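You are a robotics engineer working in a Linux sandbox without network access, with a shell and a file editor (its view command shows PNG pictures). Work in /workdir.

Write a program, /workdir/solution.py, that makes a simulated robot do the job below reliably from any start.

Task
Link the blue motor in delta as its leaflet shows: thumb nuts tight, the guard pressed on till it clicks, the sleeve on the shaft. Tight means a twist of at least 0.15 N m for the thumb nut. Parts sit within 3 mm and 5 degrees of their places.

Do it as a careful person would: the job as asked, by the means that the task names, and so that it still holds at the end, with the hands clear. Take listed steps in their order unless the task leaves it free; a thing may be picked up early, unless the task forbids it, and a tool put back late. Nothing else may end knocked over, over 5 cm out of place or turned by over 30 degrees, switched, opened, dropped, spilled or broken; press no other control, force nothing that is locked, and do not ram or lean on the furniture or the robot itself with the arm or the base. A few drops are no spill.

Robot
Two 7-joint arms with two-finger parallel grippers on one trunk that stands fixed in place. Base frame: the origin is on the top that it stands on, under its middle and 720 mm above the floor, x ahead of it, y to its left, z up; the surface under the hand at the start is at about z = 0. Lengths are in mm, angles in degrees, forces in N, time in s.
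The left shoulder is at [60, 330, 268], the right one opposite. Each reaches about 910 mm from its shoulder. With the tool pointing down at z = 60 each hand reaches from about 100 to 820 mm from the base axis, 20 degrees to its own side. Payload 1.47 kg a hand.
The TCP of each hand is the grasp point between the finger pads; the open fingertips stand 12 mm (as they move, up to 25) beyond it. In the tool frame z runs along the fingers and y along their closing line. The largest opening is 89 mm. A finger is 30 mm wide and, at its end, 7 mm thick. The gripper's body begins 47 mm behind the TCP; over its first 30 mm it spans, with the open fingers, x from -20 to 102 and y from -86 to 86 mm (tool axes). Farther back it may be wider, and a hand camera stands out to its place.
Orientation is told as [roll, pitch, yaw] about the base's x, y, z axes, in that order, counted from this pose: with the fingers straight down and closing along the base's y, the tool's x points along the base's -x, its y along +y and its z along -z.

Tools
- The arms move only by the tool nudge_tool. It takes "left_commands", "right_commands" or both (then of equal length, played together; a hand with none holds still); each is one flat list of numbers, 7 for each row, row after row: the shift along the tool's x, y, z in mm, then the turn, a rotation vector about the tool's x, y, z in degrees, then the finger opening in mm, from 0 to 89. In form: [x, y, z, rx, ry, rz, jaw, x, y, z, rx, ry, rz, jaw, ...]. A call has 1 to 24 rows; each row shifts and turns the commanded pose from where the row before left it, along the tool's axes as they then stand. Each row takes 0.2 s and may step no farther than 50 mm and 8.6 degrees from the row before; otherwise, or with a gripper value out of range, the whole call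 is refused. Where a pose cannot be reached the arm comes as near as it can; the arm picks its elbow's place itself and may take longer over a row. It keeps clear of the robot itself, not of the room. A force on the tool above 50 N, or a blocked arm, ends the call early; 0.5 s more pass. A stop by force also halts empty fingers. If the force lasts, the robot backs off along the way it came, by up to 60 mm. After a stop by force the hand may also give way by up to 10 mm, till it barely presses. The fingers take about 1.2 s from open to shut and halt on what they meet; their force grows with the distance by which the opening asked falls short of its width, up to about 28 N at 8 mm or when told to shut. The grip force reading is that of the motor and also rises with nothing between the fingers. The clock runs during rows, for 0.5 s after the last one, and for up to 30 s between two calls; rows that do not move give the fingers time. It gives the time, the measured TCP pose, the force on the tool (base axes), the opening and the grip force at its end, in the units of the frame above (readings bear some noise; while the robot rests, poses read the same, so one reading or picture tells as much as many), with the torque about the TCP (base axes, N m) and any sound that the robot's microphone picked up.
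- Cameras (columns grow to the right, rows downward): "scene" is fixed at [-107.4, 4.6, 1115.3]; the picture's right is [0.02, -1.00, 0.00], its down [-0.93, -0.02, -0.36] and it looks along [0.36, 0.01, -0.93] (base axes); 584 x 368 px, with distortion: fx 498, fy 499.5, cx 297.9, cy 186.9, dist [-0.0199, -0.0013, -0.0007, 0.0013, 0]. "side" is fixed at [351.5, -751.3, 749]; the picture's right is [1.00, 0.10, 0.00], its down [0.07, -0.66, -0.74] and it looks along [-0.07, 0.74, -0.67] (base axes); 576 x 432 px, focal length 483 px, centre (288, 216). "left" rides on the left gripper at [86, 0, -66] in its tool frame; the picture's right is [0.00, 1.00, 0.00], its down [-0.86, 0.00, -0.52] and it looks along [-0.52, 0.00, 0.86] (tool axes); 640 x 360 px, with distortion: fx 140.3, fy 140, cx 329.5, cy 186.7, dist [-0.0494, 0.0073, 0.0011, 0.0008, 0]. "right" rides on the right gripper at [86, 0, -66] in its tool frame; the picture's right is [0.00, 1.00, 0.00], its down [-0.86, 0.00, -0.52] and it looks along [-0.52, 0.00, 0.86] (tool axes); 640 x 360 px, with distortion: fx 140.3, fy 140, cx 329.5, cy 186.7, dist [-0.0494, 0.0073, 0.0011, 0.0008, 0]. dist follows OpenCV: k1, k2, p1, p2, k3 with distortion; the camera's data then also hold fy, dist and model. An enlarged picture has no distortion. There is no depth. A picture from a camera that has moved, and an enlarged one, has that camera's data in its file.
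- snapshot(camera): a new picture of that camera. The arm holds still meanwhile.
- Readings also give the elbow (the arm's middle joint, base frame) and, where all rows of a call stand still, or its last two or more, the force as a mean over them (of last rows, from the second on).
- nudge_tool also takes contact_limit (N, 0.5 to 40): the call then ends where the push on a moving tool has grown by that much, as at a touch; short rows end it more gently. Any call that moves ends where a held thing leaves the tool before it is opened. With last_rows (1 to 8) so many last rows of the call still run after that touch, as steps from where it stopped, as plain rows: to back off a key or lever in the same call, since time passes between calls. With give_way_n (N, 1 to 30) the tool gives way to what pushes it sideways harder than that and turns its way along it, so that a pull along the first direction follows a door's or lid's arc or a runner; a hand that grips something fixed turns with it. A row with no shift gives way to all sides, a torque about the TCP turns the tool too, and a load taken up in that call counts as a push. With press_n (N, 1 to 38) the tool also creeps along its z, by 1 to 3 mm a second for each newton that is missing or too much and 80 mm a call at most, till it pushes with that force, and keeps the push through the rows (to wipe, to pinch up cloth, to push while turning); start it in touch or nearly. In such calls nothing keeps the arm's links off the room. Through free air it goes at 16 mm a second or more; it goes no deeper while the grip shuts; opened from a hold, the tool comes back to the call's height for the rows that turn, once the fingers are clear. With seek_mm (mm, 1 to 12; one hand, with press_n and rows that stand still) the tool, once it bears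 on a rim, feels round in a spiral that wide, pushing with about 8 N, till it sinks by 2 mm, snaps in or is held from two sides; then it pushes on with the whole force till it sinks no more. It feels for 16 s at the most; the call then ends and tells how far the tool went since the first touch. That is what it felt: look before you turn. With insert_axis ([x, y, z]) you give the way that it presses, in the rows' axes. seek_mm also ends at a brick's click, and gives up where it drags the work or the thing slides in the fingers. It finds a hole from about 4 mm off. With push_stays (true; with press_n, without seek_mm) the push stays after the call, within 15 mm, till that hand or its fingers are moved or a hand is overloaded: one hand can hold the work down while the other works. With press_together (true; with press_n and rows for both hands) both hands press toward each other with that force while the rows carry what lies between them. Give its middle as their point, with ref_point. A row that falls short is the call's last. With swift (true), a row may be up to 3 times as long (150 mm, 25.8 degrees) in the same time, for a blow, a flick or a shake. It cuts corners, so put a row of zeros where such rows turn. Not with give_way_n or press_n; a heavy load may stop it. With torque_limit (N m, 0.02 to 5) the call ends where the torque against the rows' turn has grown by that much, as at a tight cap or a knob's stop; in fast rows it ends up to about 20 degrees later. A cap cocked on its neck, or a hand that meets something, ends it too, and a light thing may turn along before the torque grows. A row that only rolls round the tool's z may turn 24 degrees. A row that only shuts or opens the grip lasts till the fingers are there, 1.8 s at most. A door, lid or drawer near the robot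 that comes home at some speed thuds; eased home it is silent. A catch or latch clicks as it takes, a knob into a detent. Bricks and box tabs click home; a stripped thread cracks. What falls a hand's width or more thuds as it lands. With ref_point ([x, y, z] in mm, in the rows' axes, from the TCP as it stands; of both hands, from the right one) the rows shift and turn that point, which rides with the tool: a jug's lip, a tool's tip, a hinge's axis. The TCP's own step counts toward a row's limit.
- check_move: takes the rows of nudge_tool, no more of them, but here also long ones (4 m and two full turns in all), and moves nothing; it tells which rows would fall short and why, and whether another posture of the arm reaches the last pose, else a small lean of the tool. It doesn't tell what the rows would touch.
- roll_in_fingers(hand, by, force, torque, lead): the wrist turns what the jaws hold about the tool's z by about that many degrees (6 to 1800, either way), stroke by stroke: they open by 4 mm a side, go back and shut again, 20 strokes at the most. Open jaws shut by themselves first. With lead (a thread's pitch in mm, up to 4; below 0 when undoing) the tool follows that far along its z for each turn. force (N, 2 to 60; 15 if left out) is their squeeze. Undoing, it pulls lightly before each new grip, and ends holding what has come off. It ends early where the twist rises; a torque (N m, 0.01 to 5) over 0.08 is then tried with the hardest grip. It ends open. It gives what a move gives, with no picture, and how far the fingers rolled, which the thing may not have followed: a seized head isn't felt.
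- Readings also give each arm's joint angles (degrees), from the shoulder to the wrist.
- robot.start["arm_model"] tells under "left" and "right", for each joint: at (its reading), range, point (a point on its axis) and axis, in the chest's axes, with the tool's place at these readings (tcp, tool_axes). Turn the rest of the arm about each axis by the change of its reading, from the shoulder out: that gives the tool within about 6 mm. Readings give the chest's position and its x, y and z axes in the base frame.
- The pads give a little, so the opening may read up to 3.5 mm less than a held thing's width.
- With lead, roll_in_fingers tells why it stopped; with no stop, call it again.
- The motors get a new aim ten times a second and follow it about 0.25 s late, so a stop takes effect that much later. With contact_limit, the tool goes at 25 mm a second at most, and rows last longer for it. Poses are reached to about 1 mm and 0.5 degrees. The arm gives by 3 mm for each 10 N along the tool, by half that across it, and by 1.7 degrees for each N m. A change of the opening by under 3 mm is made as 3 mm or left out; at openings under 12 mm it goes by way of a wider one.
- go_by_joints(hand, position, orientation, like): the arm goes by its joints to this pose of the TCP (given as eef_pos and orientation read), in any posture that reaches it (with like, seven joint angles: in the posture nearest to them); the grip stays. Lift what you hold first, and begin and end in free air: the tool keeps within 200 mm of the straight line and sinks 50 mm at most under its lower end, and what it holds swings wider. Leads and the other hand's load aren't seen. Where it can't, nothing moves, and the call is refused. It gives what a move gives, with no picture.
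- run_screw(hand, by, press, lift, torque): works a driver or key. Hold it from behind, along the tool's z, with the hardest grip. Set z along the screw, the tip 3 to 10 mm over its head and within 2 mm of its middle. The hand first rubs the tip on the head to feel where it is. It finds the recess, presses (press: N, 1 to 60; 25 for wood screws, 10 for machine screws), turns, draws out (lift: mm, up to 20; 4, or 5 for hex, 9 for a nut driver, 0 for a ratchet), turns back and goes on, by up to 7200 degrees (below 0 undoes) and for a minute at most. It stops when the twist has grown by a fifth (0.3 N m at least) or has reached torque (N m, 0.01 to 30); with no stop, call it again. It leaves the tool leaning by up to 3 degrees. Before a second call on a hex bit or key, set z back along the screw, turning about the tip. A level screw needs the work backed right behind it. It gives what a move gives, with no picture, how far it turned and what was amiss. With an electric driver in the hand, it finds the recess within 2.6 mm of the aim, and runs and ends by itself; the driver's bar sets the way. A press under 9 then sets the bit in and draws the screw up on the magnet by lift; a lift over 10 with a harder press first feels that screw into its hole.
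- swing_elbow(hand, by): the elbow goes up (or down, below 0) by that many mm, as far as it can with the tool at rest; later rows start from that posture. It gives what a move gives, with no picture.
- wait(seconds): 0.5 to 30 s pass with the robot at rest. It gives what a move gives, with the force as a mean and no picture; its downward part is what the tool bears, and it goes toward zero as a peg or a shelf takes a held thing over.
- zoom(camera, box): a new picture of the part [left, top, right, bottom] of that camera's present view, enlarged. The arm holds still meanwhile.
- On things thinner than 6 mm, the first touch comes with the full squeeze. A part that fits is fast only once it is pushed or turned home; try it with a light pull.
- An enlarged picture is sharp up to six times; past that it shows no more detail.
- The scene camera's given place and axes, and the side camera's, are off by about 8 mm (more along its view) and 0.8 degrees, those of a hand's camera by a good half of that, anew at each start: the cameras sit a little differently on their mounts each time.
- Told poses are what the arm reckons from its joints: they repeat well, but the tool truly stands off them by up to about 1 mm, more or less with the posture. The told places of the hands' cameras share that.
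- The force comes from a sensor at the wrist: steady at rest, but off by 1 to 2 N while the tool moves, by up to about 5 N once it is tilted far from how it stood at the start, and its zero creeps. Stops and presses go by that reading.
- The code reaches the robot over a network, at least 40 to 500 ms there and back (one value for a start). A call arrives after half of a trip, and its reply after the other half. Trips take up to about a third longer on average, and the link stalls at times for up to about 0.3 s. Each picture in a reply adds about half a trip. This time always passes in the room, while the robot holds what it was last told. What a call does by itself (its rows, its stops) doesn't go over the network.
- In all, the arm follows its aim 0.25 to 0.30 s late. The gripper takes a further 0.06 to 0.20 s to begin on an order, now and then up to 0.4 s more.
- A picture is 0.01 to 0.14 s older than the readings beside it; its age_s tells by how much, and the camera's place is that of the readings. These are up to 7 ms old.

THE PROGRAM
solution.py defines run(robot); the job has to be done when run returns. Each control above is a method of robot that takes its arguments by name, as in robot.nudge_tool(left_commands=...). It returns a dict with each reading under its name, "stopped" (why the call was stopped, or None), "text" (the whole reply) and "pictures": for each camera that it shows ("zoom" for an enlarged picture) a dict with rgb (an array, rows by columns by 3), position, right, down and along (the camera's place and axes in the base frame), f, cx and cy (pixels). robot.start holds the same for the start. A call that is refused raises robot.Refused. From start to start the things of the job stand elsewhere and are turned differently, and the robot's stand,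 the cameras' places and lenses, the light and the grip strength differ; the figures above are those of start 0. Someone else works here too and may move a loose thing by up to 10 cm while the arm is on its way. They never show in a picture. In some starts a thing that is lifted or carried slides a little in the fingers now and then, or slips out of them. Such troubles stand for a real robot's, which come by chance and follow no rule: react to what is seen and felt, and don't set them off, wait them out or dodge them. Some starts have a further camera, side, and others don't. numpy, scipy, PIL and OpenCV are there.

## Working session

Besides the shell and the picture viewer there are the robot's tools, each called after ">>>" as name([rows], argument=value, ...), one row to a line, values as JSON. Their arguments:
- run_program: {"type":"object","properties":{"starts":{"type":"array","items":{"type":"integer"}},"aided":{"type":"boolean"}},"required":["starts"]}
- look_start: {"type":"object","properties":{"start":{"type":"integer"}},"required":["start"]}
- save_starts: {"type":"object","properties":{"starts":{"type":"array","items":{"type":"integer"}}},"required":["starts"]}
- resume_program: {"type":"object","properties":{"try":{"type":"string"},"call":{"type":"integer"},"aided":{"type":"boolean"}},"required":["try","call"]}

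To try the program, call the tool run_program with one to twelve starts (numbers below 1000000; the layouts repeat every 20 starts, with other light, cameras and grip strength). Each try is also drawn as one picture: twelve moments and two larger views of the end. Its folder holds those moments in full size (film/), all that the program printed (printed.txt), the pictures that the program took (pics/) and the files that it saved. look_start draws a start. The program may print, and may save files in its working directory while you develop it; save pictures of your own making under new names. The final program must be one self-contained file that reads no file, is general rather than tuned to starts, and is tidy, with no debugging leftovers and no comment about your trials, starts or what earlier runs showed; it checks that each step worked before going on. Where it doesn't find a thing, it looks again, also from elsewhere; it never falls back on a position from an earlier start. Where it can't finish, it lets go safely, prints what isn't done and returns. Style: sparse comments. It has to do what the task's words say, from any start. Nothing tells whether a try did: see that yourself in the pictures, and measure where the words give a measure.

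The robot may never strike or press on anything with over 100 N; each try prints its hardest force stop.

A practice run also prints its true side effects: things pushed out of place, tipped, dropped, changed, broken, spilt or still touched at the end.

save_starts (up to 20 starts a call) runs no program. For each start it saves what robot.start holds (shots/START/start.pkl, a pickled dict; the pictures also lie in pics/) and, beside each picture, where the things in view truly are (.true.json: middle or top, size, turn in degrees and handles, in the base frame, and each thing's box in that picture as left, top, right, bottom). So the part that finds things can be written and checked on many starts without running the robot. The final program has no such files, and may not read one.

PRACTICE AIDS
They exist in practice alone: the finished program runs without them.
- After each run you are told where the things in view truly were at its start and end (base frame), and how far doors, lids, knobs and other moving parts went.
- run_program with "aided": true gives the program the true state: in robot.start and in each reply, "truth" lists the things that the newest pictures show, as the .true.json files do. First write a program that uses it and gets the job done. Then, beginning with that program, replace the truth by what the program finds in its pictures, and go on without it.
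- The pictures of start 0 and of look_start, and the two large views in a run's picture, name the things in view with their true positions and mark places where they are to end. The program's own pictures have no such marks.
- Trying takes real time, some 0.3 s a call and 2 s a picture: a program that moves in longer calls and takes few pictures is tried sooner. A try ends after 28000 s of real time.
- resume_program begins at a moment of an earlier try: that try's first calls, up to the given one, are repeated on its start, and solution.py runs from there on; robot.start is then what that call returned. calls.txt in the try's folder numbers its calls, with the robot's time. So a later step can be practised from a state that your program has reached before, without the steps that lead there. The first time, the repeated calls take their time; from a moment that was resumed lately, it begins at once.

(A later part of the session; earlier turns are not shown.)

View /tmp/m0.png

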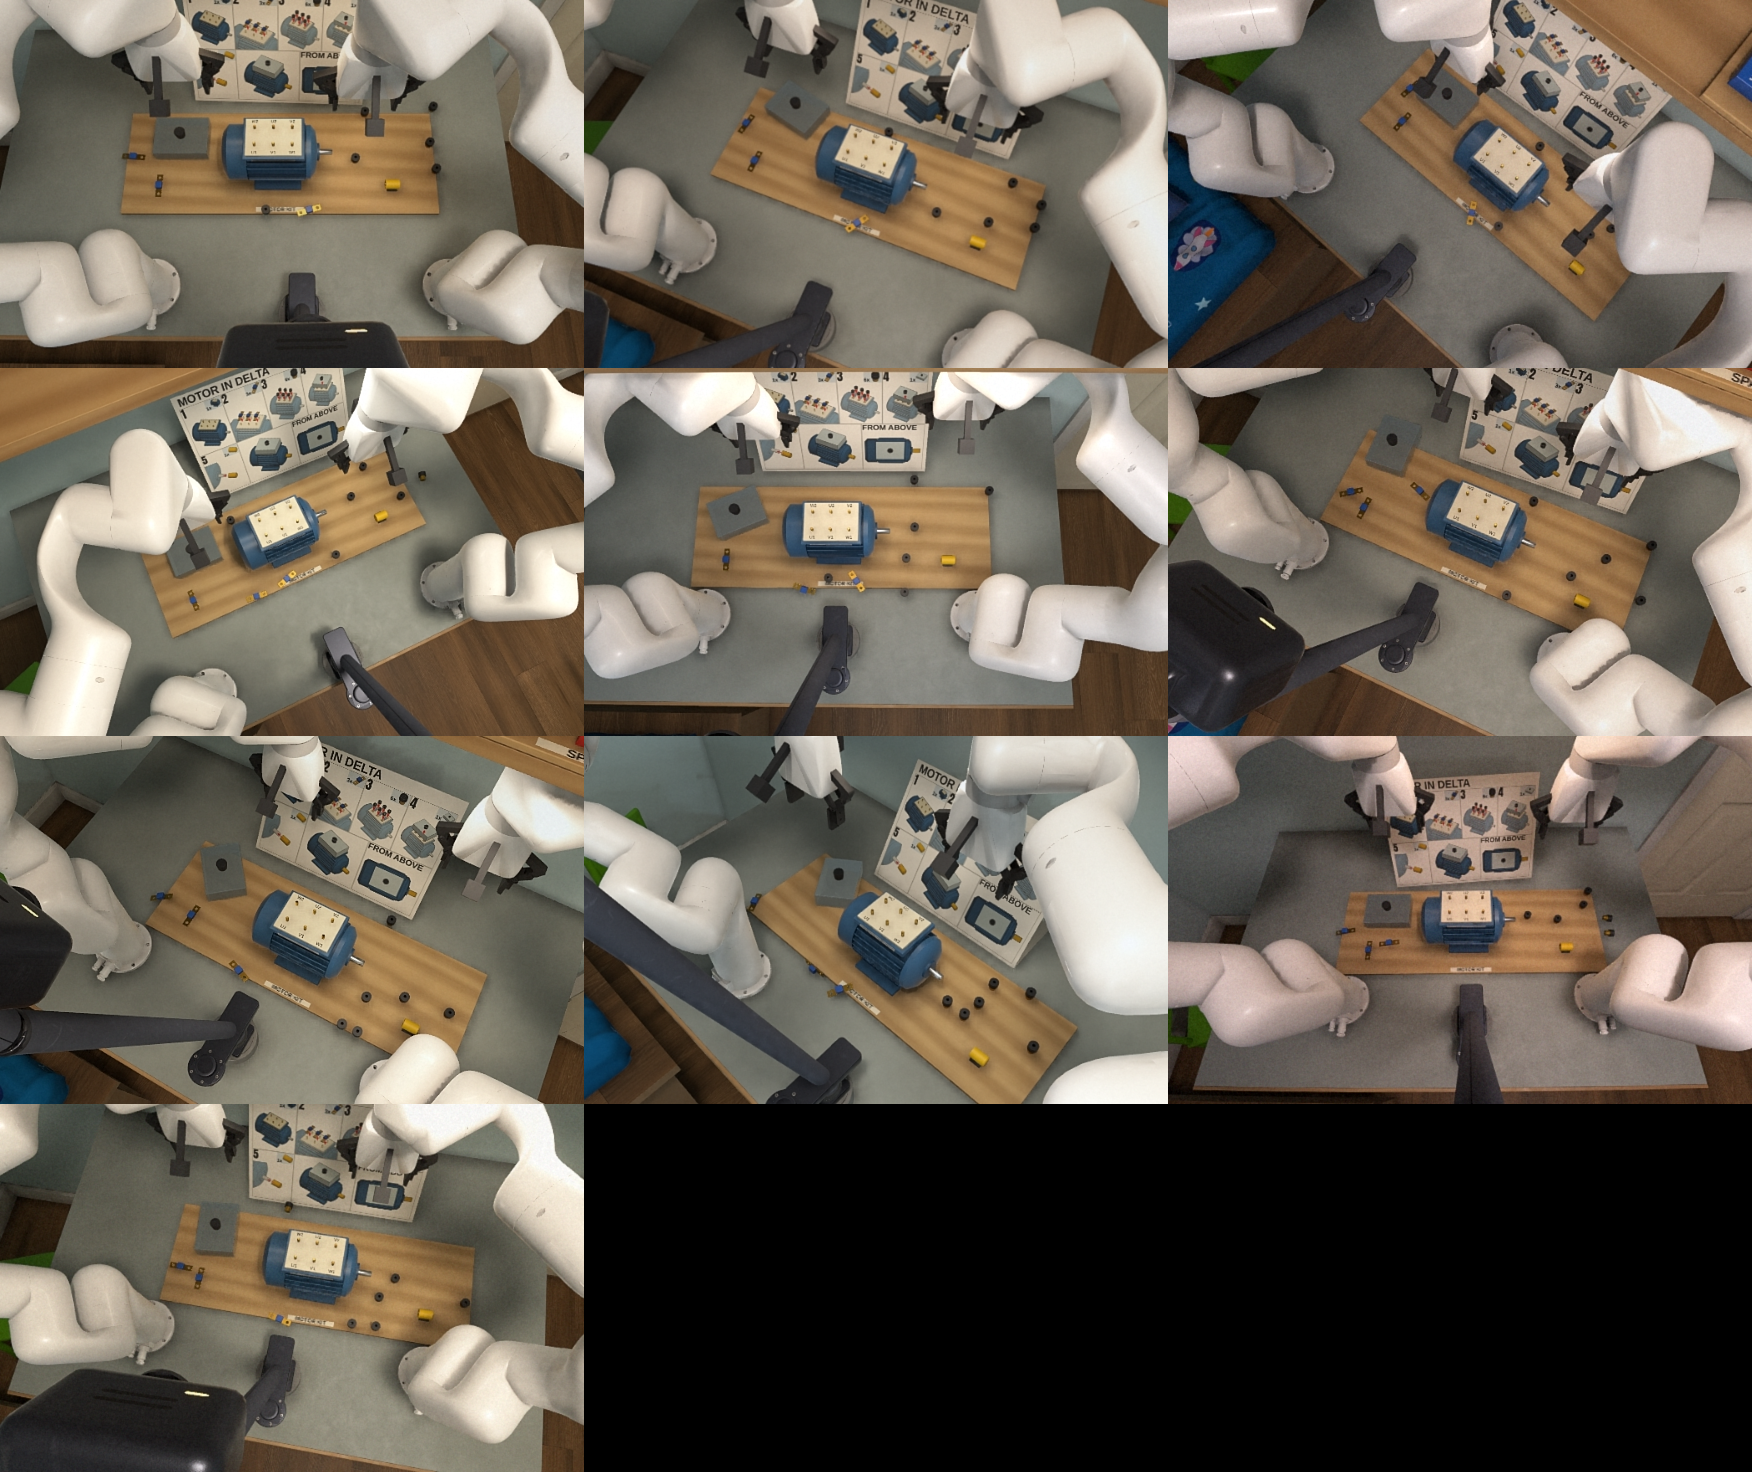

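View /tmp/m10.png

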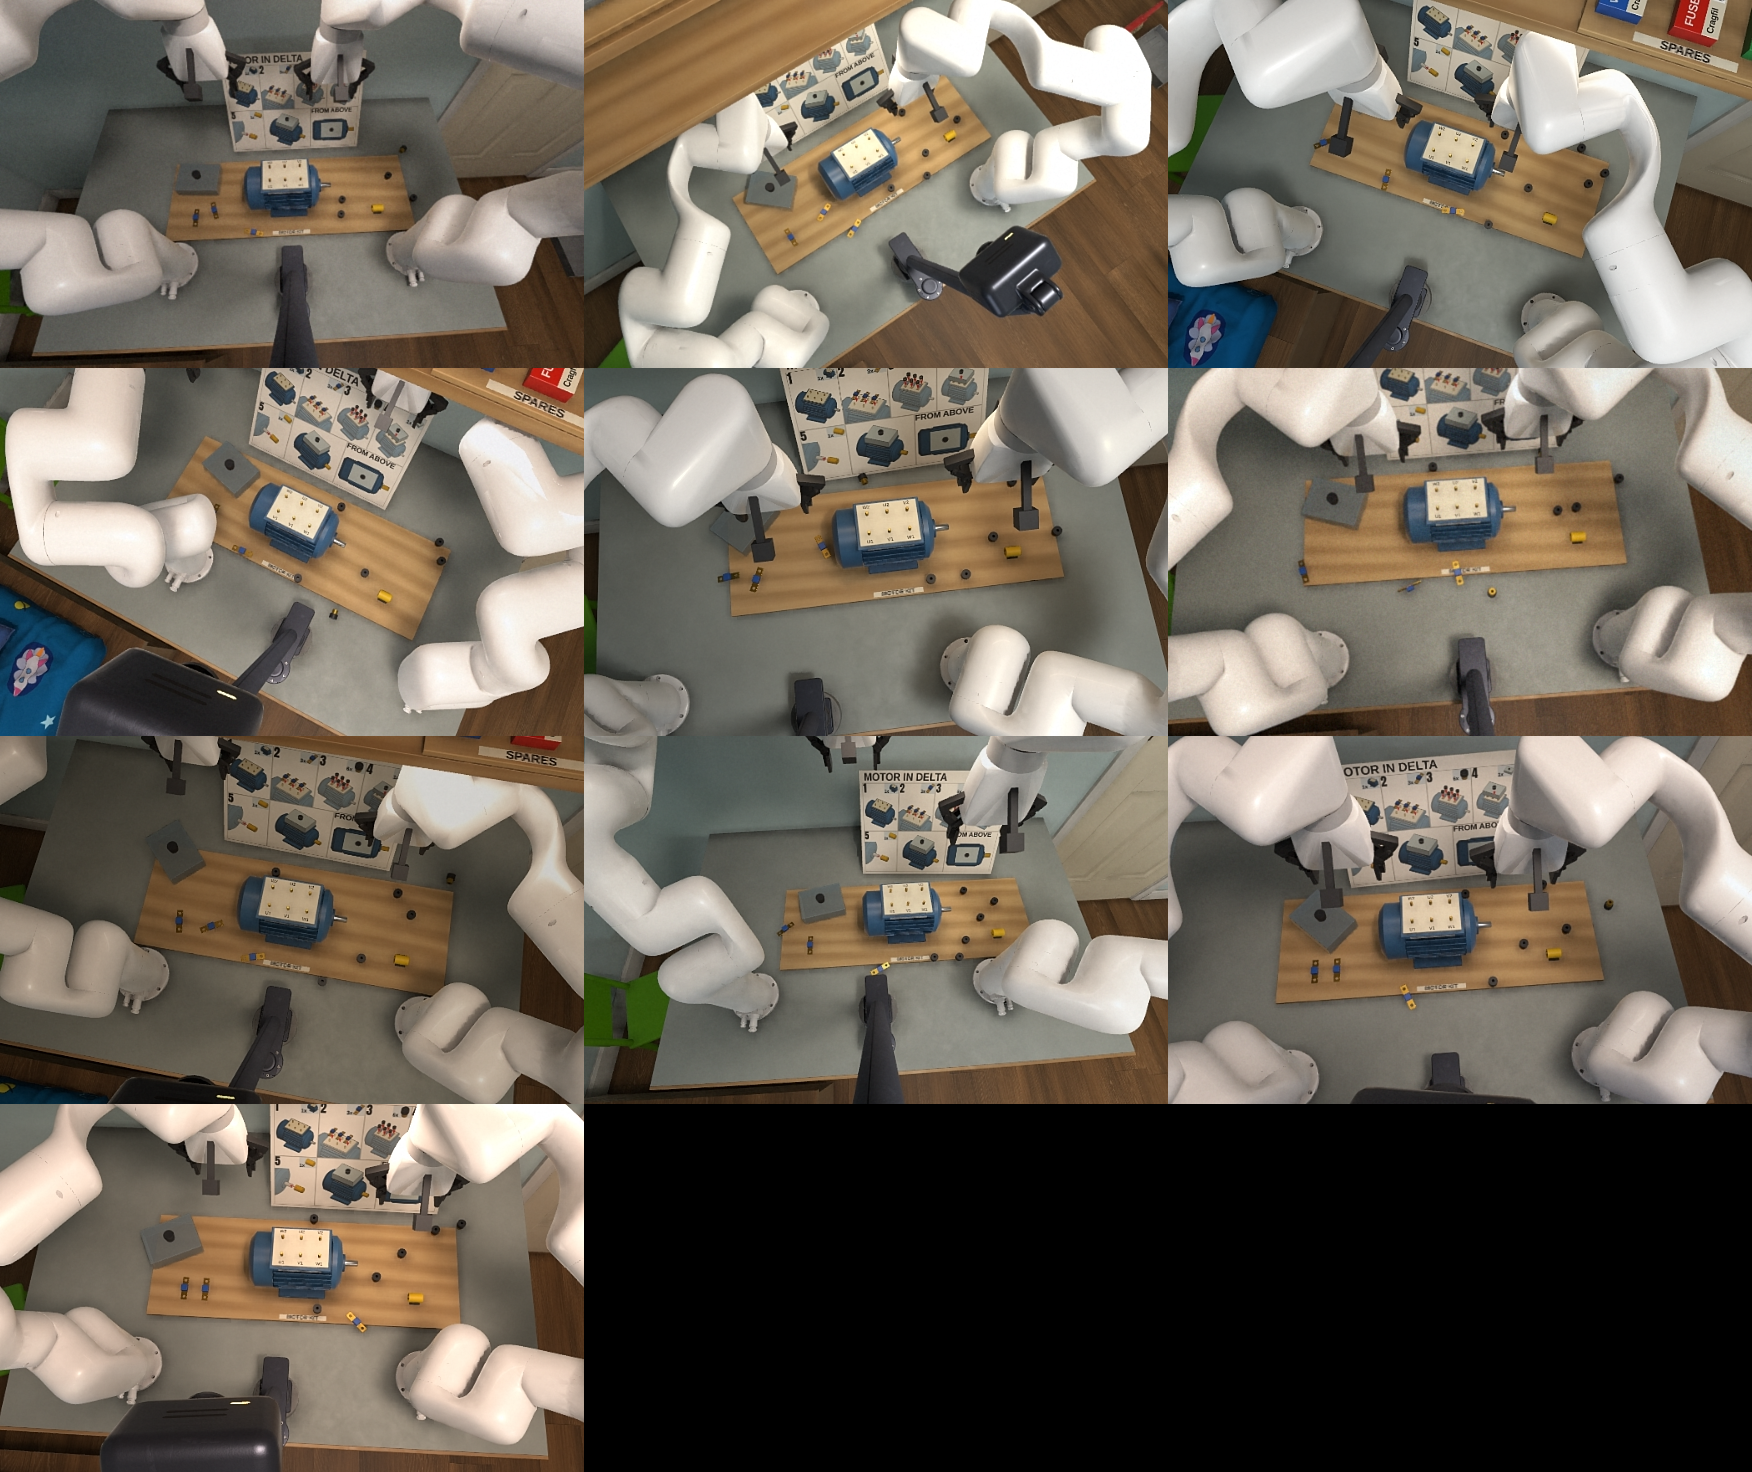

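```bash
cd /workdir; python3 -c "
import json,pickle
for s in range(20):
    d=pickle.load(open(f'shots/{s}/start.pkl','rb'))
    t=json.load(open(f'shots/{s}/pics/000_scene.true.json'))['things']
    print(s,list(d['pictures']),d['left_eef_pos'],d['right_eef_pos'],d['left_orientation'],d['chest position'],d['pictures']['scene']['position'], d['pictures']['scene']['f'],d['pictures']['left']['f'])
    for x in t:
        if x['name'] in('blue motor','clear guard','shaft sleeve','motor kit board','motor leaflet'): print('    ',x['name'],x['centre'],x['size'],x['yaw'],x['tilt'])
    print('    n',[(*map(int,x['centre']),x['tilt']) for x in t if x['name']=='thumb nut'])
    print('    l',[(*map(int,x['centre']),int(x['yaw']),x['tilt']) for x in t if 'link' in x['name']], set(x['name'] for x in t)-{'blue motor','clear guard','shaft sleeve','motor kit board','motor leaflet','thumb nut','blue strap link'})
"
```

```text
0 ['scene', 'right', 'left', 'side'] [332.7, 206.2, 398.2] [304.6, -100.2, 394.3] [0.0, 0.0, 0.0] [-0.0, -0.1, 268.2] [-107.4    4.6 1115.3] 498.0 140.3
     shaft sleeve [296.0, -212.0, 21.0] [22.0, 22.0, 33.0] 89.0 90
     clear guard [410.0, 285.0, 39.0] [127.0, 93.0, 59.0] -90.0 0
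     blue motor [353.0, 52.0, 89.0] [244.0, 136.0, 159.0] -90.0 0
     motor kit board [358.0, 50.0, 7.0] [740.0, 260.0, 14.0] -90.0 0
     motor leaflet [616.0, 54.0, 133.0] [420.0, 193.0, 265.0] -92.0 0
    n [(232, 81, 21, 0), (401, -308, 21, 0), (503, -328, 12, 0), (483, -156, 21, 0), (360, -128, 21, 0), (333, -317, 21, 0)]
    l [(236, -18, 15, -163, 0), (370, 404, 15, 176, 0), (296, 335, 15, -90, 0)] set()
1 ['scene', 'right', 'left', 'side'] [364.2, 145.0, 389.9] [349.2, -177.8, 392.4] [0.0, -0.1, 0.1] [-0.0, 0.1, 267.9] [ -60.  -191.3 1061.8] 498.0 140.3
     shaft sleeve [296.0, -262.0, 21.0] [22.0, 22.0, 33.0] 87.0 90
     clear guard [452.0, 244.0, 39.0] [127.0, 93.0, 59.0] -105.0 0
     blue motor [353.0, 2.0, 89.0] [244.0, 136.0, 159.0] -90.0 0
     motor kit board [358.0, 0.0, 7.0] [740.0, 260.0, 14.0] -90.0 0
     motor leaflet [620.0, -61.0, 133.0] [420.0, 193.0, 265.0] -90.0 0
    n [(457, -295, 21, 0), (371, -369, 21, 0), (326, -157, 21, 0), (476, 15, 21, 0), (346, -271, 21, 0), (428, -369, 21, 0)]
    l [(242, 0, 15, -124, 0), (379, 351, 15, 82, 0), (296, 285, 15, -90, 0)] set()
2 ['scene', 'right', 'left', 'side'] [377.2, 107.3, 344.6] [328.6, -212.5, 393.7] [-0.1, -0.1, 0.1] [-0.1, 0.1, 268.0] [  89.3 -127.2 1096.8] 461.2 140.3
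     shaft sleeve [296.0, -312.0, 21.0] [22.0, 22.0, 33.0] 86.0 90
     clear guard [410.0, 185.0, 39.0] [127.0, 93.0, 59.0] -90.0 0
     blue motor [353.0, -48.0, 89.0] [244.0, 136.0, 159.0] -90.0 0
     motor leaflet [621.0, -7.0, 133.0] [420.0, 193.0, 265.0] -87.0 0
     motor kit board [358.0, -50.0, 7.0] [740.0, 260.0, 14.0] -90.0 0
    n [(250, -113, 21, 0), (581, -289, 10, 90), (419, -318, 21, 0), (465, -65, 21, 0), (374, -288, 21, 0), (480, -397, 21, 0)]
    l [(235, -44, 15, 118, 0), (373, 278, 15, -96, 0), (296, 235, 15, -90, 0), (430, -222, 717, 0, 0)] {'spares board', 'links'}
3 ['scene', 'right', 'left', 'side'] [348.8, 178.2, 351.7] [346.3, -183.0, 340.4] [0.0, 0.0, 0.0] [0.0, 0.0, 268.0] [  54.6  103.6 1070.8] 413.2 140.3
     shaft sleeve [296.0, -263.0, 21.0] [22.0, 22.0, 33.0] 87.0 90
     clear guard [410.0, 235.0, 39.0] [127.0, 93.0, 59.0] -90.0 0
     blue motor [353.0, 2.0, 89.0] [244.0, 136.0, 159.0] -90.0 0
     motor kit board [358.0, 0.0, 7.0] [740.0, 260.0, 14.0] -90.0 0
     motor leaflet [626.0, -82.0, 133.0] [420.0, 193.0, 265.0] -91.0 0
    n [(249, -103, 21, 0), (379, -212, 21, 0), (445, -282, 21, 0), (453, 113, 21, 0), (324, -337, 21, 0), (354, -427, 10, 90)]
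    l [(237, 131, 15, -6, 0), (246, 40, 15, 17, 0), (296, 285, 15, -90, 0), (430, -172, 717, 0, 0)] {'spares board', 'links'}
4 ['scene', 'right', 'left', 'side'] [369.6, 129.2, 315.7] [394.8, -241.1, 340.9] [0.2, 0.0, 0.0] [-0.2, -0.2, 268.1] [ -16.2 -106.1 1119.2] 462.4 140.3
     shaft sleeve [196.0, -263.0, 21.0] [22.0, 22.0, 33.0] 88.0 90
     clear guard [311.0, 258.0, 39.0] [127.0, 93.0, 59.0] 113.0 0
     blue motor [253.0, 2.0, 89.0] [244.0, 136.0, 159.0] -90.0 0
     motor leaflet [528.0, 0.0, 133.0] [420.0, 193.0, 265.0] -90.0 0
     motor kit board [258.0, 0.0, 7.0] [740.0, 260.0, 14.0] -90.0 0
    n [(277, -181, 21, 0), (149, 28, 21, 0), (199, -160, 21, 0), (404, -182, 12, 0), (372, -369, 21, 0), (117, -156, 12, 0)]
    l [(144, -39, 15, 124, 0), (123, 89, 12, -22, 28), (196, 285, 15, -90, 0)] set()
5 ['scene', 'right', 'left', 'side'] [387.5, 55.7, 315.9] [329.7, -213.0, 366.5] [0.0, 0.0, 0.0] [0.0, 0.0, 267.9] [ -86.4 -166.9 1108.1] 498.0 140.3
     shaft sleeve [196.0, -313.0, 21.0] [22.0, 22.0, 33.0] 88.0 90
     clear guard [363.0, 236.0, 39.0] [127.0, 93.0, 59.0] -176.0 0
     blue motor [253.0, -48.0, 89.0] [244.0, 136.0, 159.0] -90.0 0
     motor leaflet [517.0, -120.0, 133.0] [420.0, 193.0, 265.0] -86.0 0
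     motor kit board [258.0, -50.0, 7.0] [740.0, 260.0, 14.0] -90.0 0
    n [(379, -412, 21, 0), (237, -270, 21, 0), (138, -155, 21, 0), (368, -126, 21, 0), (306, -328, 21, 0), (251, -433, 12, 0)]
    l [(288, 132, 15, -21, 0), (219, 282, 15, 36, 0), (196, 235, 15, -90, 0), (330, -222, 717, 0, 0)] {'spares board', 'links'}
6 ['scene', 'right', 'left', 'side'] [385.3, 68.8, 315.7] [373.5, -273.3, 359.2] [0.1, 0.0, 0.1] [0.0, 0.0, 267.9] [-126.8 -208.2 1042.2] 498.0 140.3
     shaft sleeve [196.0, -313.0, 21.0] [22.0, 22.0, 33.0] 89.0 90
     clear guard [324.0, 225.0, 39.0] [127.0, 93.0, 59.0] 39.0 0
     motor leaflet [529.0, -9.0, 133.0] [420.0, 193.0, 265.0] -90.0 0
     blue motor [253.0, -48.0, 89.0] [244.0, 136.0, 159.0] -90.0 0
     motor kit board [258.0, -50.0, 7.0] [740.0, 260.0, 14.0] -90.0 0
    n [(132, -219, 21, 0), (131, -184, 21, 0), (246, -276, 21, 0), (403, -178, 12, 0), (259, -373, 21, 0), (208, -204, 21, 0)]
    l [(133, 69, 15, 160, 0), (203, 326, 13, -155, 16), (196, 235, 15, -90, 0)] {'fuses', 'spares board'}
7 ['scene', 'right', 'left', 'side'] [231.0, 221.8, 410.6] [317.6, -38.3, 374.3] [0.0, 0.0, 0.0] [0.0, -0.1, 267.9] [-172.1 -296.3  914. ] 498.0 140.3
     shaft sleeve [246.0, -163.0, 21.0] [22.0, 22.0, 33.0] 86.0 90
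     clear guard [376.0, 351.0, 39.0] [127.0, 93.0, 59.0] 35.0 0
     blue motor [303.0, 102.0, 89.0] [244.0, 136.0, 159.0] -90.0 0
     motor kit board [308.0, 100.0, 7.0] [740.0, 260.0, 14.0] -90.0 0
     motor leaflet [567.0, 115.0, 133.0] [420.0, 193.0, 265.0] -90.0 0
    n [(429, -159, 21, 0), (297, -88, 21, 0), (297, -45, 21, 0), (396, -90, 21, 0), (338, -94, 21, 0), (330, -227, 21, 0)]
    l [(172, 142, 13, 60, 16), (170, 223, 8, 180, 90), (203, 467, 15, 119, 0)] set()
8 ['scene', 'right', 'left', 'side'] [360.2, 153.3, 315.9] [337.3, -198.3, 315.4] [0.1, 0.0, 0.0] [-0.0, -0.0, 268.0] [-93.5  -0.8 777.7] 297.6 140.3
     shaft sleeve [196.0, -263.0, 21.0] [22.0, 22.0, 33.0] 88.0 90
     clear guard [310.0, 235.0, 39.0] [127.0, 93.0, 59.0] -90.0 0
     blue motor [253.0, 2.0, 89.0] [244.0, 136.0, 159.0] -90.0 0
     motor leaflet [516.0, 22.0, 133.0] [420.0, 193.0, 265.0] -86.0 0
     motor kit board [258.0, 0.0, 7.0] [740.0, 260.0, 14.0] -90.0 0
    n [(371, -353, 21, 0), (288, -399, 10, 90), (241, -395, 10, 90), (293, -165, 21, 0), (325, -331, 21, 0), (279, -249, 21, 0)]
    l [(254, 360, 15, -169, 0), (217, 229, 15, 7, 0), (196, 285, 15, -90, 0)] set()
9 ['scene', 'right', 'left', 'side'] [345.4, 183.6, 344.7] [366.0, -139.3, 316.2] [0.1, -0.2, 0.0] [-0.0, -0.0, 268.0] [-100.   -77.7 1053.6] 450.2 140.3
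     shaft sleeve [196.0, -313.0, 21.0] [22.0, 22.0, 33.0] 88.0 90
     clear guard [323.0, 214.0, 39.0] [127.0, 93.0, 59.0] 5.0 0
     blue motor [253.0, -48.0, 89.0] [244.0, 136.0, 159.0] -90.0 0
     motor leaflet [528.0, -50.0, 133.0] [420.0, 193.0, 265.0] -90.0 0
     motor kit board [258.0, -50.0, 7.0] [740.0, 260.0, 14.0] -90.0 0
    n [(144, -146, 21, 0), (237, -400, 21, 0), (147, -201, 21, 0), (419, 54, 10, 90), (218, -200, 21, 0), (270, -232, 21, 0)]
    l [(218, 287, 15, -1, 0), (129, 23, 15, -13, 0), (196, 235, 15, -90, 0)] set()
10 ['scene', 'right', 'left', 'side'] [357.9, 159.7, 354.1] [377.2, -105.9, 316.5] [-0.1, -0.1, 0.2] [-0.2, -0.2, 268.0] [-93.9  -3.2 777.4] 275.0 140.3
     shaft sleeve [196.0, -263.0, 21.0] [22.0, 22.0, 33.0] 88.0 90
     clear guard [317.0, 282.0, 39.0] [127.0, 93.0, 59.0] -93.0 0
     motor leaflet [527.0, -26.0, 133.0] [420.0, 193.0, 265.0] -90.0 0
     blue motor [253.0, 2.0, 89.0] [244.0, 136.0, 159.0] -90.0 0
     motor kit board [258.0, 0.0, 7.0] [740.0, 260.0, 14.0] -90.0 0
    n [(227, -158, 21, 0), (226, -381, 12, 0), (180, -149, 21, 0), (350, 43, 21, 0), (302, -314, 21, 0), (408, -390, 10, 90)]
    l [(217, 231, 15, -73, 0), (142, 111, 15, 166, 0), (196, 285, 15, -90, 0)] set()
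11 ['scene', 'right', 'left', 'side'] [354.5, 166.2, 340.6] [276.3, -162.1, 396.4] [0.0, 0.0, 0.0] [-0.1, 0.2, 268.2] [ -90.6  165.5 1394.1] 498.0 140.3
     shaft sleeve [246.0, -313.0, 21.0] [22.0, 22.0, 33.0] 88.0 90
     clear guard [387.0, 210.0, 39.0] [127.0, 93.0, 59.0] -132.0 0
     blue motor [303.0, -48.0, 89.0] [244.0, 136.0, 159.0] -90.0 0
     motor kit board [308.0, -50.0, 7.0] [740.0, 260.0, 14.0] -90.0 0
     motor leaflet [579.0, -59.0, 133.0] [420.0, 193.0, 265.0] -91.0 0
    n [(207, -77, 21, 0), (275, -358, 21, 0), (435, -313, 21, 0), (383, -234, 21, 0), (240, -220, 21, 0), (181, -184, 21, 0)]
    l [(169, 73, 11, 27, 20), (256, 120, 15, 26, 0), (246, 235, 15, -90, 0)] set()
12 ['scene', 'right', 'left', 'side'] [298.6, 116.7, 441.6] [374.1, -114.6, 363.9] [0.0, 0.0, 0.0] [0.1, -0.1, 268.1] [  88.8 -103.4 1120.2] 443.0 140.3
     shaft sleeve [296.0, -263.0, 21.0] [22.0, 22.0, 33.0] 88.0 90
     clear guard [476.0, 302.0, 39.0] [127.0, 93.0, 59.0] -31.0 0
     blue motor [353.0, 2.0, 89.0] [244.0, 136.0, 159.0] -90.0 0
     motor kit board [358.0, 0.0, 7.0] [740.0, 260.0, 14.0] -90.0 0
    n [(351, -188, 21, 0), (451, -361, 21, 0), (499, -288, 12, 0), (465, -89, 21, 0), (230, -122, 21, 0), (411, -329, 21, 0)]
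    l [(236, -26, 15, 14, 0), (256, 164, 15, -83, 0), (295, 354, 15, -138, 0), (430, -172, 717, 0, 0)] {'fuses', 'spares board', 'links'}
13 ['scene', 'right', 'left', 'side'] [359.5, 446.8, 345.7] [462.8, 4.3, 349.5] [0.0, 0.0, 0.0] [0.2, -0.1, 267.9] [ -57.7  -57.3 1082.4] 428.3 140.3
     shaft sleeve [196.0, -163.0, 21.0] [22.0, 22.0, 33.0] 88.0 90
     clear guard [322.0, 346.0, 39.0] [127.0, 93.0, 59.0] 73.0 0
     motor leaflet [513.0, 138.0, 133.0] [420.0, 193.0, 265.0] -91.0 0
     blue motor [253.0, 102.0, 89.0] [244.0, 136.0, 159.0] -90.0 0
     motor kit board [258.0, 100.0, 7.0] [740.0, 260.0, 14.0] -90.0 0
    n [(138, 52, 21, 0), (226, -93, 21, 0), (342, -254, 21, 0), (360, 36, 21, 0), (100, -69, 10, 90), (386, -231, 21, 0)]
    l [(140, 215, 15, 4, 0), (196, 335, 15, -90, 0), (184, 407, 15, -166, 0), (330, -72, 717, 0, 0)] {'spares board', 'links'}
14 ['scene', 'right', 'left', 'side'] [320.3, -10.9, 394.1] [312.6, -342.1, 426.6] [-0.1, 0.0, 0.2] [0.0, 0.1, 268.0] [  38.3 -144.3 1087.1] 498.0 140.3
     shaft sleeve [296.0, -462.0, 21.0] [22.0, 22.0, 33.0] 87.0 90
     clear guard [437.0, 122.0, 39.0] [127.0, 93.0, 59.0] 138.0 0
     blue motor [353.0, -198.0, 89.0] [244.0, 136.0, 159.0] -90.0 0
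     motor kit board [358.0, -200.0, 7.0] [740.0, 260.0, 14.0] -90.0 0
    n [(333, -424, 21, 0), (458, -490, 21, 0), (255, -273, 21, 0), (511, -152, 10, 90), (256, -350, 21, 0), (329, -568, 21, 0)]
    l [(361, -43, 15, 112, 0), (316, 173, 14, 1, 18), (303, 109, 15, -112, 0)] set()
15 ['scene', 'right', 'left', 'side'] [363.1, 146.0, 348.8] [372.3, -121.2, 354.0] [0.0, 0.0, 0.1] [-0.1, 0.1, 268.0] [ -34.6   13.5 1104.2] 498.0 140.3
     shaft sleeve [296.0, -262.0, 21.0] [22.0, 22.0, 33.0] 86.0 90
     clear guard [414.0, 291.0, 39.0] [127.0, 93.0, 59.0] 72.0 0
     blue motor [353.0, 2.0, 89.0] [244.0, 136.0, 159.0] -90.0 0
     motor kit board [358.0, 0.0, 7.0] [740.0, 260.0, 14.0] -90.0 0
     motor leaflet [628.0, -37.0, 133.0] [420.0, 193.0, 265.0] -89.0 0
    n [(518, -206, 10, 90), (361, -223, 21, 0), (435, -381, 12, 0), (496, 61, 12, 0), (182, -56, 12, 180), (366, -267, 21, 0)]
    l [(233, 18, 15, 100, 0), (206, 128, 8, 17, 90), (261, 369, 15, -75, 0)] {'spares board'}
16 ['scene', 'right', 'left', 'side'] [414.8, 205.3, 359.0] [349.8, -176.1, 315.9] [0.1, -0.1, -0.1] [0.0, -0.1, 268.0] [ -51.1  -65.4 1154.7] 498.0 140.3
     shaft sleeve [196.0, -263.0, 21.0] [22.0, 22.0, 33.0] 87.0 90
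     clear guard [364.0, 317.0, 39.0] [127.0, 93.0, 59.0] 43.0 0
     blue motor [253.0, 2.0, 89.0] [244.0, 136.0, 159.0] -90.0 0
     motor leaflet [516.0, -1.0, 133.0] [420.0, 193.0, 265.0] -91.0 0
     motor kit board [258.0, 0.0, 7.0] [740.0, 260.0, 14.0] -90.0 0
    n [(115, -89, 12, 0), (306, -271, 21, 0), (419, -358, 10, 90), (356, 65, 21, 0), (354, -233, 21, 0), (182, -169, 21, 0)]
    l [(144, 81, 15, 17, 0), (200, 193, 15, -149, 0), (199, 272, 15, 101, 0), (330, -172, 717, 0, 0)] {'spares board', 'links'}
17 ['scene', 'right', 'left', 'side'] [462.4, 23.0, 377.6] [249.0, -201.8, 382.0] [0.0, 0.0, 0.1] [-0.0, 0.0, 268.1] [-96.8  -3.9 775.1] 278.7 140.3
     shaft sleeve [196.0, -363.0, 21.0] [22.0, 22.0, 33.0] 87.0 90
     clear guard [322.0, 150.0, 39.0] [127.0, 93.0, 59.0] 101.0 0
     blue motor [253.0, -98.0, 89.0] [244.0, 136.0, 159.0] -90.0 0
     motor leaflet [519.0, -192.0, 133.0] [420.0, 193.0, 265.0] -94.0 0
     motor kit board [258.0, -100.0, 7.0] [740.0, 260.0, 14.0] -90.0 0
    n [(129, -235, 21, 0), (297, -373, 21, 0), (246, -319, 21, 0), (340, -286, 21, 0), (132, -165, 21, 0), (178, -262, 21, 0)]
    l [(113, -12, 10, 27, 16), (252, 261, 15, 39, 0), (196, 185, 15, -90, 0)] set()
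18 ['scene', 'right', 'left', 'side'] [294.0, 128.0, 430.6] [285.8, -145.8, 399.5] [0.0, 0.1, 0.1] [0.2, 0.0, 268.0] [-114.5  -15.4 1077. ] 498.0 140.3
     shaft sleeve [296.0, -263.0, 21.0] [22.0, 22.0, 33.0] 85.0 90
     clear guard [413.0, 266.0, 39.0] [127.0, 93.0, 59.0] 47.0 0
     blue motor [353.0, 2.0, 89.0] [244.0, 136.0, 159.0] -90.0 0
     motor kit board [358.0, 0.0, 7.0] [740.0, 260.0, 14.0] -90.0 0
    n [(237, -115, 21, 0), (474, -261, 21, 0), (322, -195, 21, 0), (461, -71, 21, 0), (416, -418, 12, 180), (353, -300, 21, 0)]
    l [(220, 76, 13, -68, 15), (296, 235, 15, -90, 0), (296, 285, 15, -90, 0)] set()
19 ['scene', 'right', 'left', 'side'] [376.7, 106.3, 343.4] [318.8, -227.5, 367.9] [0.1, 0.1, 0.1] [-0.0, 0.0, 268.1] [-124.2  -55.7 1133.6] 498.0 140.3
     shaft sleeve [246.0, -313.0, 21.0] [22.0, 22.0, 33.0] 88.0 90
     clear guard [358.0, 276.0, 39.0] [127.0, 93.0, 59.0] -65.0 0
     blue motor [303.0, -48.0, 89.0] [244.0, 136.0, 159.0] -90.0 0
     motor kit board [308.0, -50.0, 7.0] [740.0, 260.0, 14.0] -90.0 0
     motor leaflet [572.0, -166.0, 133.0] [420.0, 193.0, 265.0] -90.0 0
    n [(355, -281, 21, 0), (444, -431, 12, 0), (206, -83, 21, 0), (436, -66, 21, 0), (291, -220, 21, 0), (420, -364, 21, 0)]
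    l [(183, -176, 15, -45, 0), (246, 185, 15, -90, 0), (246, 235, 15, -90, 0)] set()
```

```bash
cd /workdir; mkdir -p dev; cat > dev/base.py <<'EOF'
import numpy as np
from scipy.spatial.transform import Rotation as Rot
R0 = np.diag([-1.0, 1.0, -1.0])
def ori(roll=0, pitch=0, yaw=0):
    return Rot.from_euler('xyz', [roll, pitch, yaw], degrees=True).as_matrix() @ R0
class Bot:
    def __init__(s, robot):
        s.r = robot; s.last = robot.start
    def pose(s, h):
        return np.array(s.last[h+'_eef_pos'], float), ori(*s.last[h+'_orientation'])
    def rows(s, h, way, jaw, step=45, turn=8):
        p, R = s.pose(h); out = []
        for q, Q in way:
            q = np.array(q, float)
            rv = Rot.from_matrix(R.T @ Q).as_rotvec()
            n = max(1, int(np.ceil(max(np.linalg.norm(q-p)/step, np.degrees(np.linalg.norm(rv))/turn))))
            for i in range(n):
                out.append([*(R.T @ (q-p)/(n-i)), *np.degrees(rv/n), jaw])
                p = p + (q-p)/(n-i); R = R @ Rot.from_rotvec(rv/n).as_matrix()
        return out
    def go(s, h, way, jaw, step=45, turn=8, **k):
        rows = s.rows(h, way, jaw, step, turn)
        for i in range(0, len(rows), 24):
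            s.last = s.r.nudge_tool(**{h+'_commands': [float(v) for r in rows[i:i+24] for v in r]}, **k)
        return s.last
EOF
cat dev/base.py > solution.py; cat >> solution.py <<'EOF'
def run(robot):
    b = Bot(robot)
    r = b.go('right', [((380, -30, 380), ori(0,-10,0))], 89)
    print(r['text']); print(r.keys(), r['pictures'].keys())
    r = b.go('left', [((330, 380, 398), ori(0,0,0))], 89)
    r = b.go('right', [((420, 54, 330), ori(0,-20,0))], 89)
    print(r['text'])
    r = robot.snapshot(camera='right'); print(r['text'])
    r = robot.zoom(camera='right', box=[200,60,460,260]); print(r['text'])
    print({k:(v.shape if k=='rgb' else v) for k,v in r['pictures']['zoom'].items()})
    r = b.go('right', [((330, -380, 398), ori(0,0,0))], 89)
    r = robot.zoom(camera='scene', box=[180,0,280,100]); print(r['text'])
    r = robot.zoom(camera='scene', box=[270,0,370,100]); print(r['text'])
    r = robot.zoom(camera='scene', box=[220,110,340,200]); print(r['text'])
    r = robot.zoom(camera='side', box=[390,80,540,320]); print(r['text'])
    r = robot.zoom(camera='side', box=[270,130,390,260]); print(r['text'])
EOF
```

```text
(no output)
```

>>> run_program(starts=[0], aided=true)

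```text
start 0: the program ran to its end; ended at 9 s after 11 calls; force stops 0; side effects: none; picture: runs/002_start0/film.png
truly, at the start (base frame, mm): blue strap link middle [236.0, -18.0, 15.0], turned -163.0 degrees; blue strap link middle [370.0, 404.0, 15.0], turned 176.0 degrees; blue strap link middle [296.0, 335.0, 15.0], turned -90.0 degrees; shaft sleeve middle [296.0, -212.0, 21.0], turned 89.0 degrees; thumb nut middle [232.0, 81.0, 21.0], turned -162.0 degrees; thumb nut middle [401.0, -308.0, 21.0], turned -60.0 degrees; thumb nut middle [503.0, -328.0, 12.0], turned -35.0 degrees; thumb nut middle [483.0, -156.0, 21.0], turned 115.0 degrees; thumb nut middle [360.0, -128.0, 21.0], turned -82.0 degrees; thumb nut middle [333.0, -317.0, 21.0], turned -107.0 degrees; clear guard middle [410.0, 285.0, 39.0], turned -90.0 degrees; blue motor middle [353.0, 52.0, 89.0], turned -90.0 degrees; motor kit board middle [358.0, 50.0, 7.0], turned -90.0 degrees; motor leaflet middle [616.0, 54.0, 133.0], turned -92.0 degrees
truly, at the end (base frame, mm): blue strap link middle [236.0, -18.0, 15.0], turned -163.0 degrees; blue strap link middle [370.0, 404.0, 15.0], turned 176.0 degrees; blue strap link middle [296.0, 335.0, 15.0], turned -90.0 degrees; shaft sleeve middle [296.0, -212.0, 21.0], turned 89.0 degrees; thumb nut middle [232.0, 81.0, 21.0], turned -162.0 degrees; thumb nut middle [401.0, -308.0, 21.0], turned -60.0 degrees; thumb nut middle [503.0, -328.0, 12.0], turned -35.0 degrees; thumb nut middle [483.0, -156.0, 21.0], turned 115.0 degrees; thumb nut middle [360.0, -128.0, 21.0], turned -82.0 degrees; thumb nut middle [333.0, -317.0, 21.0], turned -107.0 degrees; clear guard middle [410.0, 285.0, 39.0], turned -90.0 degrees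; blue motor middle [353.0, 52.0, 89.0], turned -90.0 degrees
time_s: 1.2
left_eef_pos: [332.7, 206.3, 398.2]
left_orientation: [0.0, 0.0, 0.0]
left_force: [0.1, 0.1, -0.1]
left_ft_torque: [-0.01, 0.01, 0.0]
left_opening: 88.9
left_grasp_force: 0.0
left_joint angles: [67.4, -38.3, -26.4, 117.6, -16.2, 97.4, -135.9]
left_elbow: [26.3, 472.9, 527.1]
right_eef_pos: [379.5, -30.1, 379.7]
right_orientation: [-0.2, -9.7, 0.0]
right_force: [-0.5, -0.6, -0.2]
right_ft_torque: [0.09, -0.06, 0.02]
right_opening: 88.9
right_grasp_force: 0.1
right_joint angles: [44.1, -12.8, 2.5, 107.5, -6.7, 78.9, -132.5]
right_elbow: [49.3, -337.8, 564.9]
right joints allow a turn about the tool's z of: [360.0, -40.0]
chest position: [-0.0, -0.1, 268.2]
chest axes: [[1.0, 0.0, 0.0], [0.0, 1.0, 0.0], [0.0, 0.0, 1.0]]
dict_keys(['stopped', 'text', 'time_s', 'left_eef_pos', 'left_orientation', 'left_force', 'left_ft_torque', 'left_opening', 'left_grasp_force', 'left_joint angles', 'left_elbow', 'right_eef_pos', 'right_orientation', 'right_force', 'right_ft_torque', 'right_opening', 'right_grasp_force', 'right_joint angles', 'right_elbow', "right joints allow a turn about the tool's z of", 'chest position', 'chest axes', 'truth', 'pictures']) dict_keys([])
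time_s: 4.7
left_eef_pos: [330.2, 378.8, 398.8]
left_orientation: [0.0, 0.0, 0.0]
left_force: [0.1, -0.3, 0.0]
left_ft_torque: [0.04, 0.01, 0.0]
left_opening: 88.9
left_grasp_force: 0.0
left_joint angles: [58.7, -53.7, -33.8, 118.7, -28.1, 107.6, -152.1]
left_elbow: [-24.2, 525.0, 477.0]
right_eef_pos: [419.6, 54.1, 331.1]
right_orientation: [0.2, -20.4, -0.2]
right_force: [-0.2, 0.2, 0.1]
right_ft_torque: [-0.02, -0.03, -0.01]
right_opening: 88.9
right_grasp_force: 0.0
right_joint angles: [45.4, -1.3, 7.7, 106.2, -17.8, 63.6, -120.3]
right_elbow: [87.1, -293.0, 562.0]
right joints allow a turn about the tool's z of: [290.0, -50.0]
chest position: [-0.0, -0.1, 268.2]
chest axes: [[1.0, 0.0, 0.0], [0.0, 1.0, 0.0], [0.0, 0.0, 1.0]]
taken
1.67 times; it has an f, cx and cy of its own
{'position': array([314.9,  53.3, 363.1]), 'right': array([0.0026, 1.    , 0.0049]), 'down': array([ 0.6224, -0.0055,  0.7827]), 'along': array([ 0.7827,  0.001 , -0.6224]), 'f': 234.6, 'cx': 319.8, 'cy': 229.3, 'age_s': 0.088, 'rgb': (358, 640, 3)}
3.71 times; it has an f, cx and cy of its own
3.72 times; it has an f, cx and cy of its own
4.15 times; it has an f, cx and cy of its own
1.80 times; it has an f, cx and cy of its own
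3.32 times; it has an f, cx and cy of its own
```

```bash
cd /workdir; ls -R runs/002_start0 | head -60; cat runs/002_start0/calls.txt | cut -c1-200
```

```text
runs/002_start0:
calls.txt
film
film.png
pics
printed.txt
solution.py

runs/002_start0/film:
00_0s.png
01_0s.png
02_0s.png
03_8s.png
04_8s.png
05_8s.png
06_8s.png
07_8s.png
08_8s.png
09_9s.png
10_9s.png
11_9s.png

runs/002_start0/pics:
000_left.json
000_left.png
000_right.json
000_right.png
000_scene.json
000_scene.png
000_side.json
000_side.png
004_right.json
004_right.png
005_zoom.json
005_zoom.png
008_zoom.json
008_zoom.png
009_zoom.json
009_zoom.png
010_zoom.json
010_zoom.png
011_zoom.json
011_zoom.png
012_zoom.json
012_zoom.png
1 1.2 s nudge_tool
2 3.5 s nudge_tool
3 4.7 s nudge_tool
4 4.8 s snapshot
5 5.0 s zoom
6 8.4 s nudge_tool
7 8.5 s zoom
8 8.7 s zoom
9 8.8 s zoom
10 9.0 s zoom
11 9.1 s zoom
```

```bash
cd /workdir; cat > dev/mont.py <<'EOF'
import sys
from PIL import Image, ImageDraw
def mont(files, out, cols=3, scale=1.0):
    ims=[Image.open(f).convert('RGB') for f in files]
    ims=[i.resize((int(i.width*scale),int(i.height*scale)),Image.LANCZOS) for i in ims]
    w=max(i.width for i in ims); h=max(i.height for i in ims)
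    rows=(len(ims)+cols-1)//cols
    W=Image.new('RGB',(w*cols,h*rows))
    for k,i in enumerate(ims):
        W.paste(i,((k%cols)*w,(k//cols)*h))
        ImageDraw.Draw(W).text(((k%cols)*w+3,(k//cols)*h+3),files[k].split('/')[-1],fill=(255,0,255))
    W.save(out)
if __name__=='__main__':
    mont(sys.argv[4:],sys.argv[1],int(sys.argv[2]),float(sys.argv[3]))
EOF
python3 dev/mont.py /tmp/a.png 3 1 runs/002_start0/pics/00[4-9]*.png runs/002_start0/pics/01*.png
```

```text
(no output)
```

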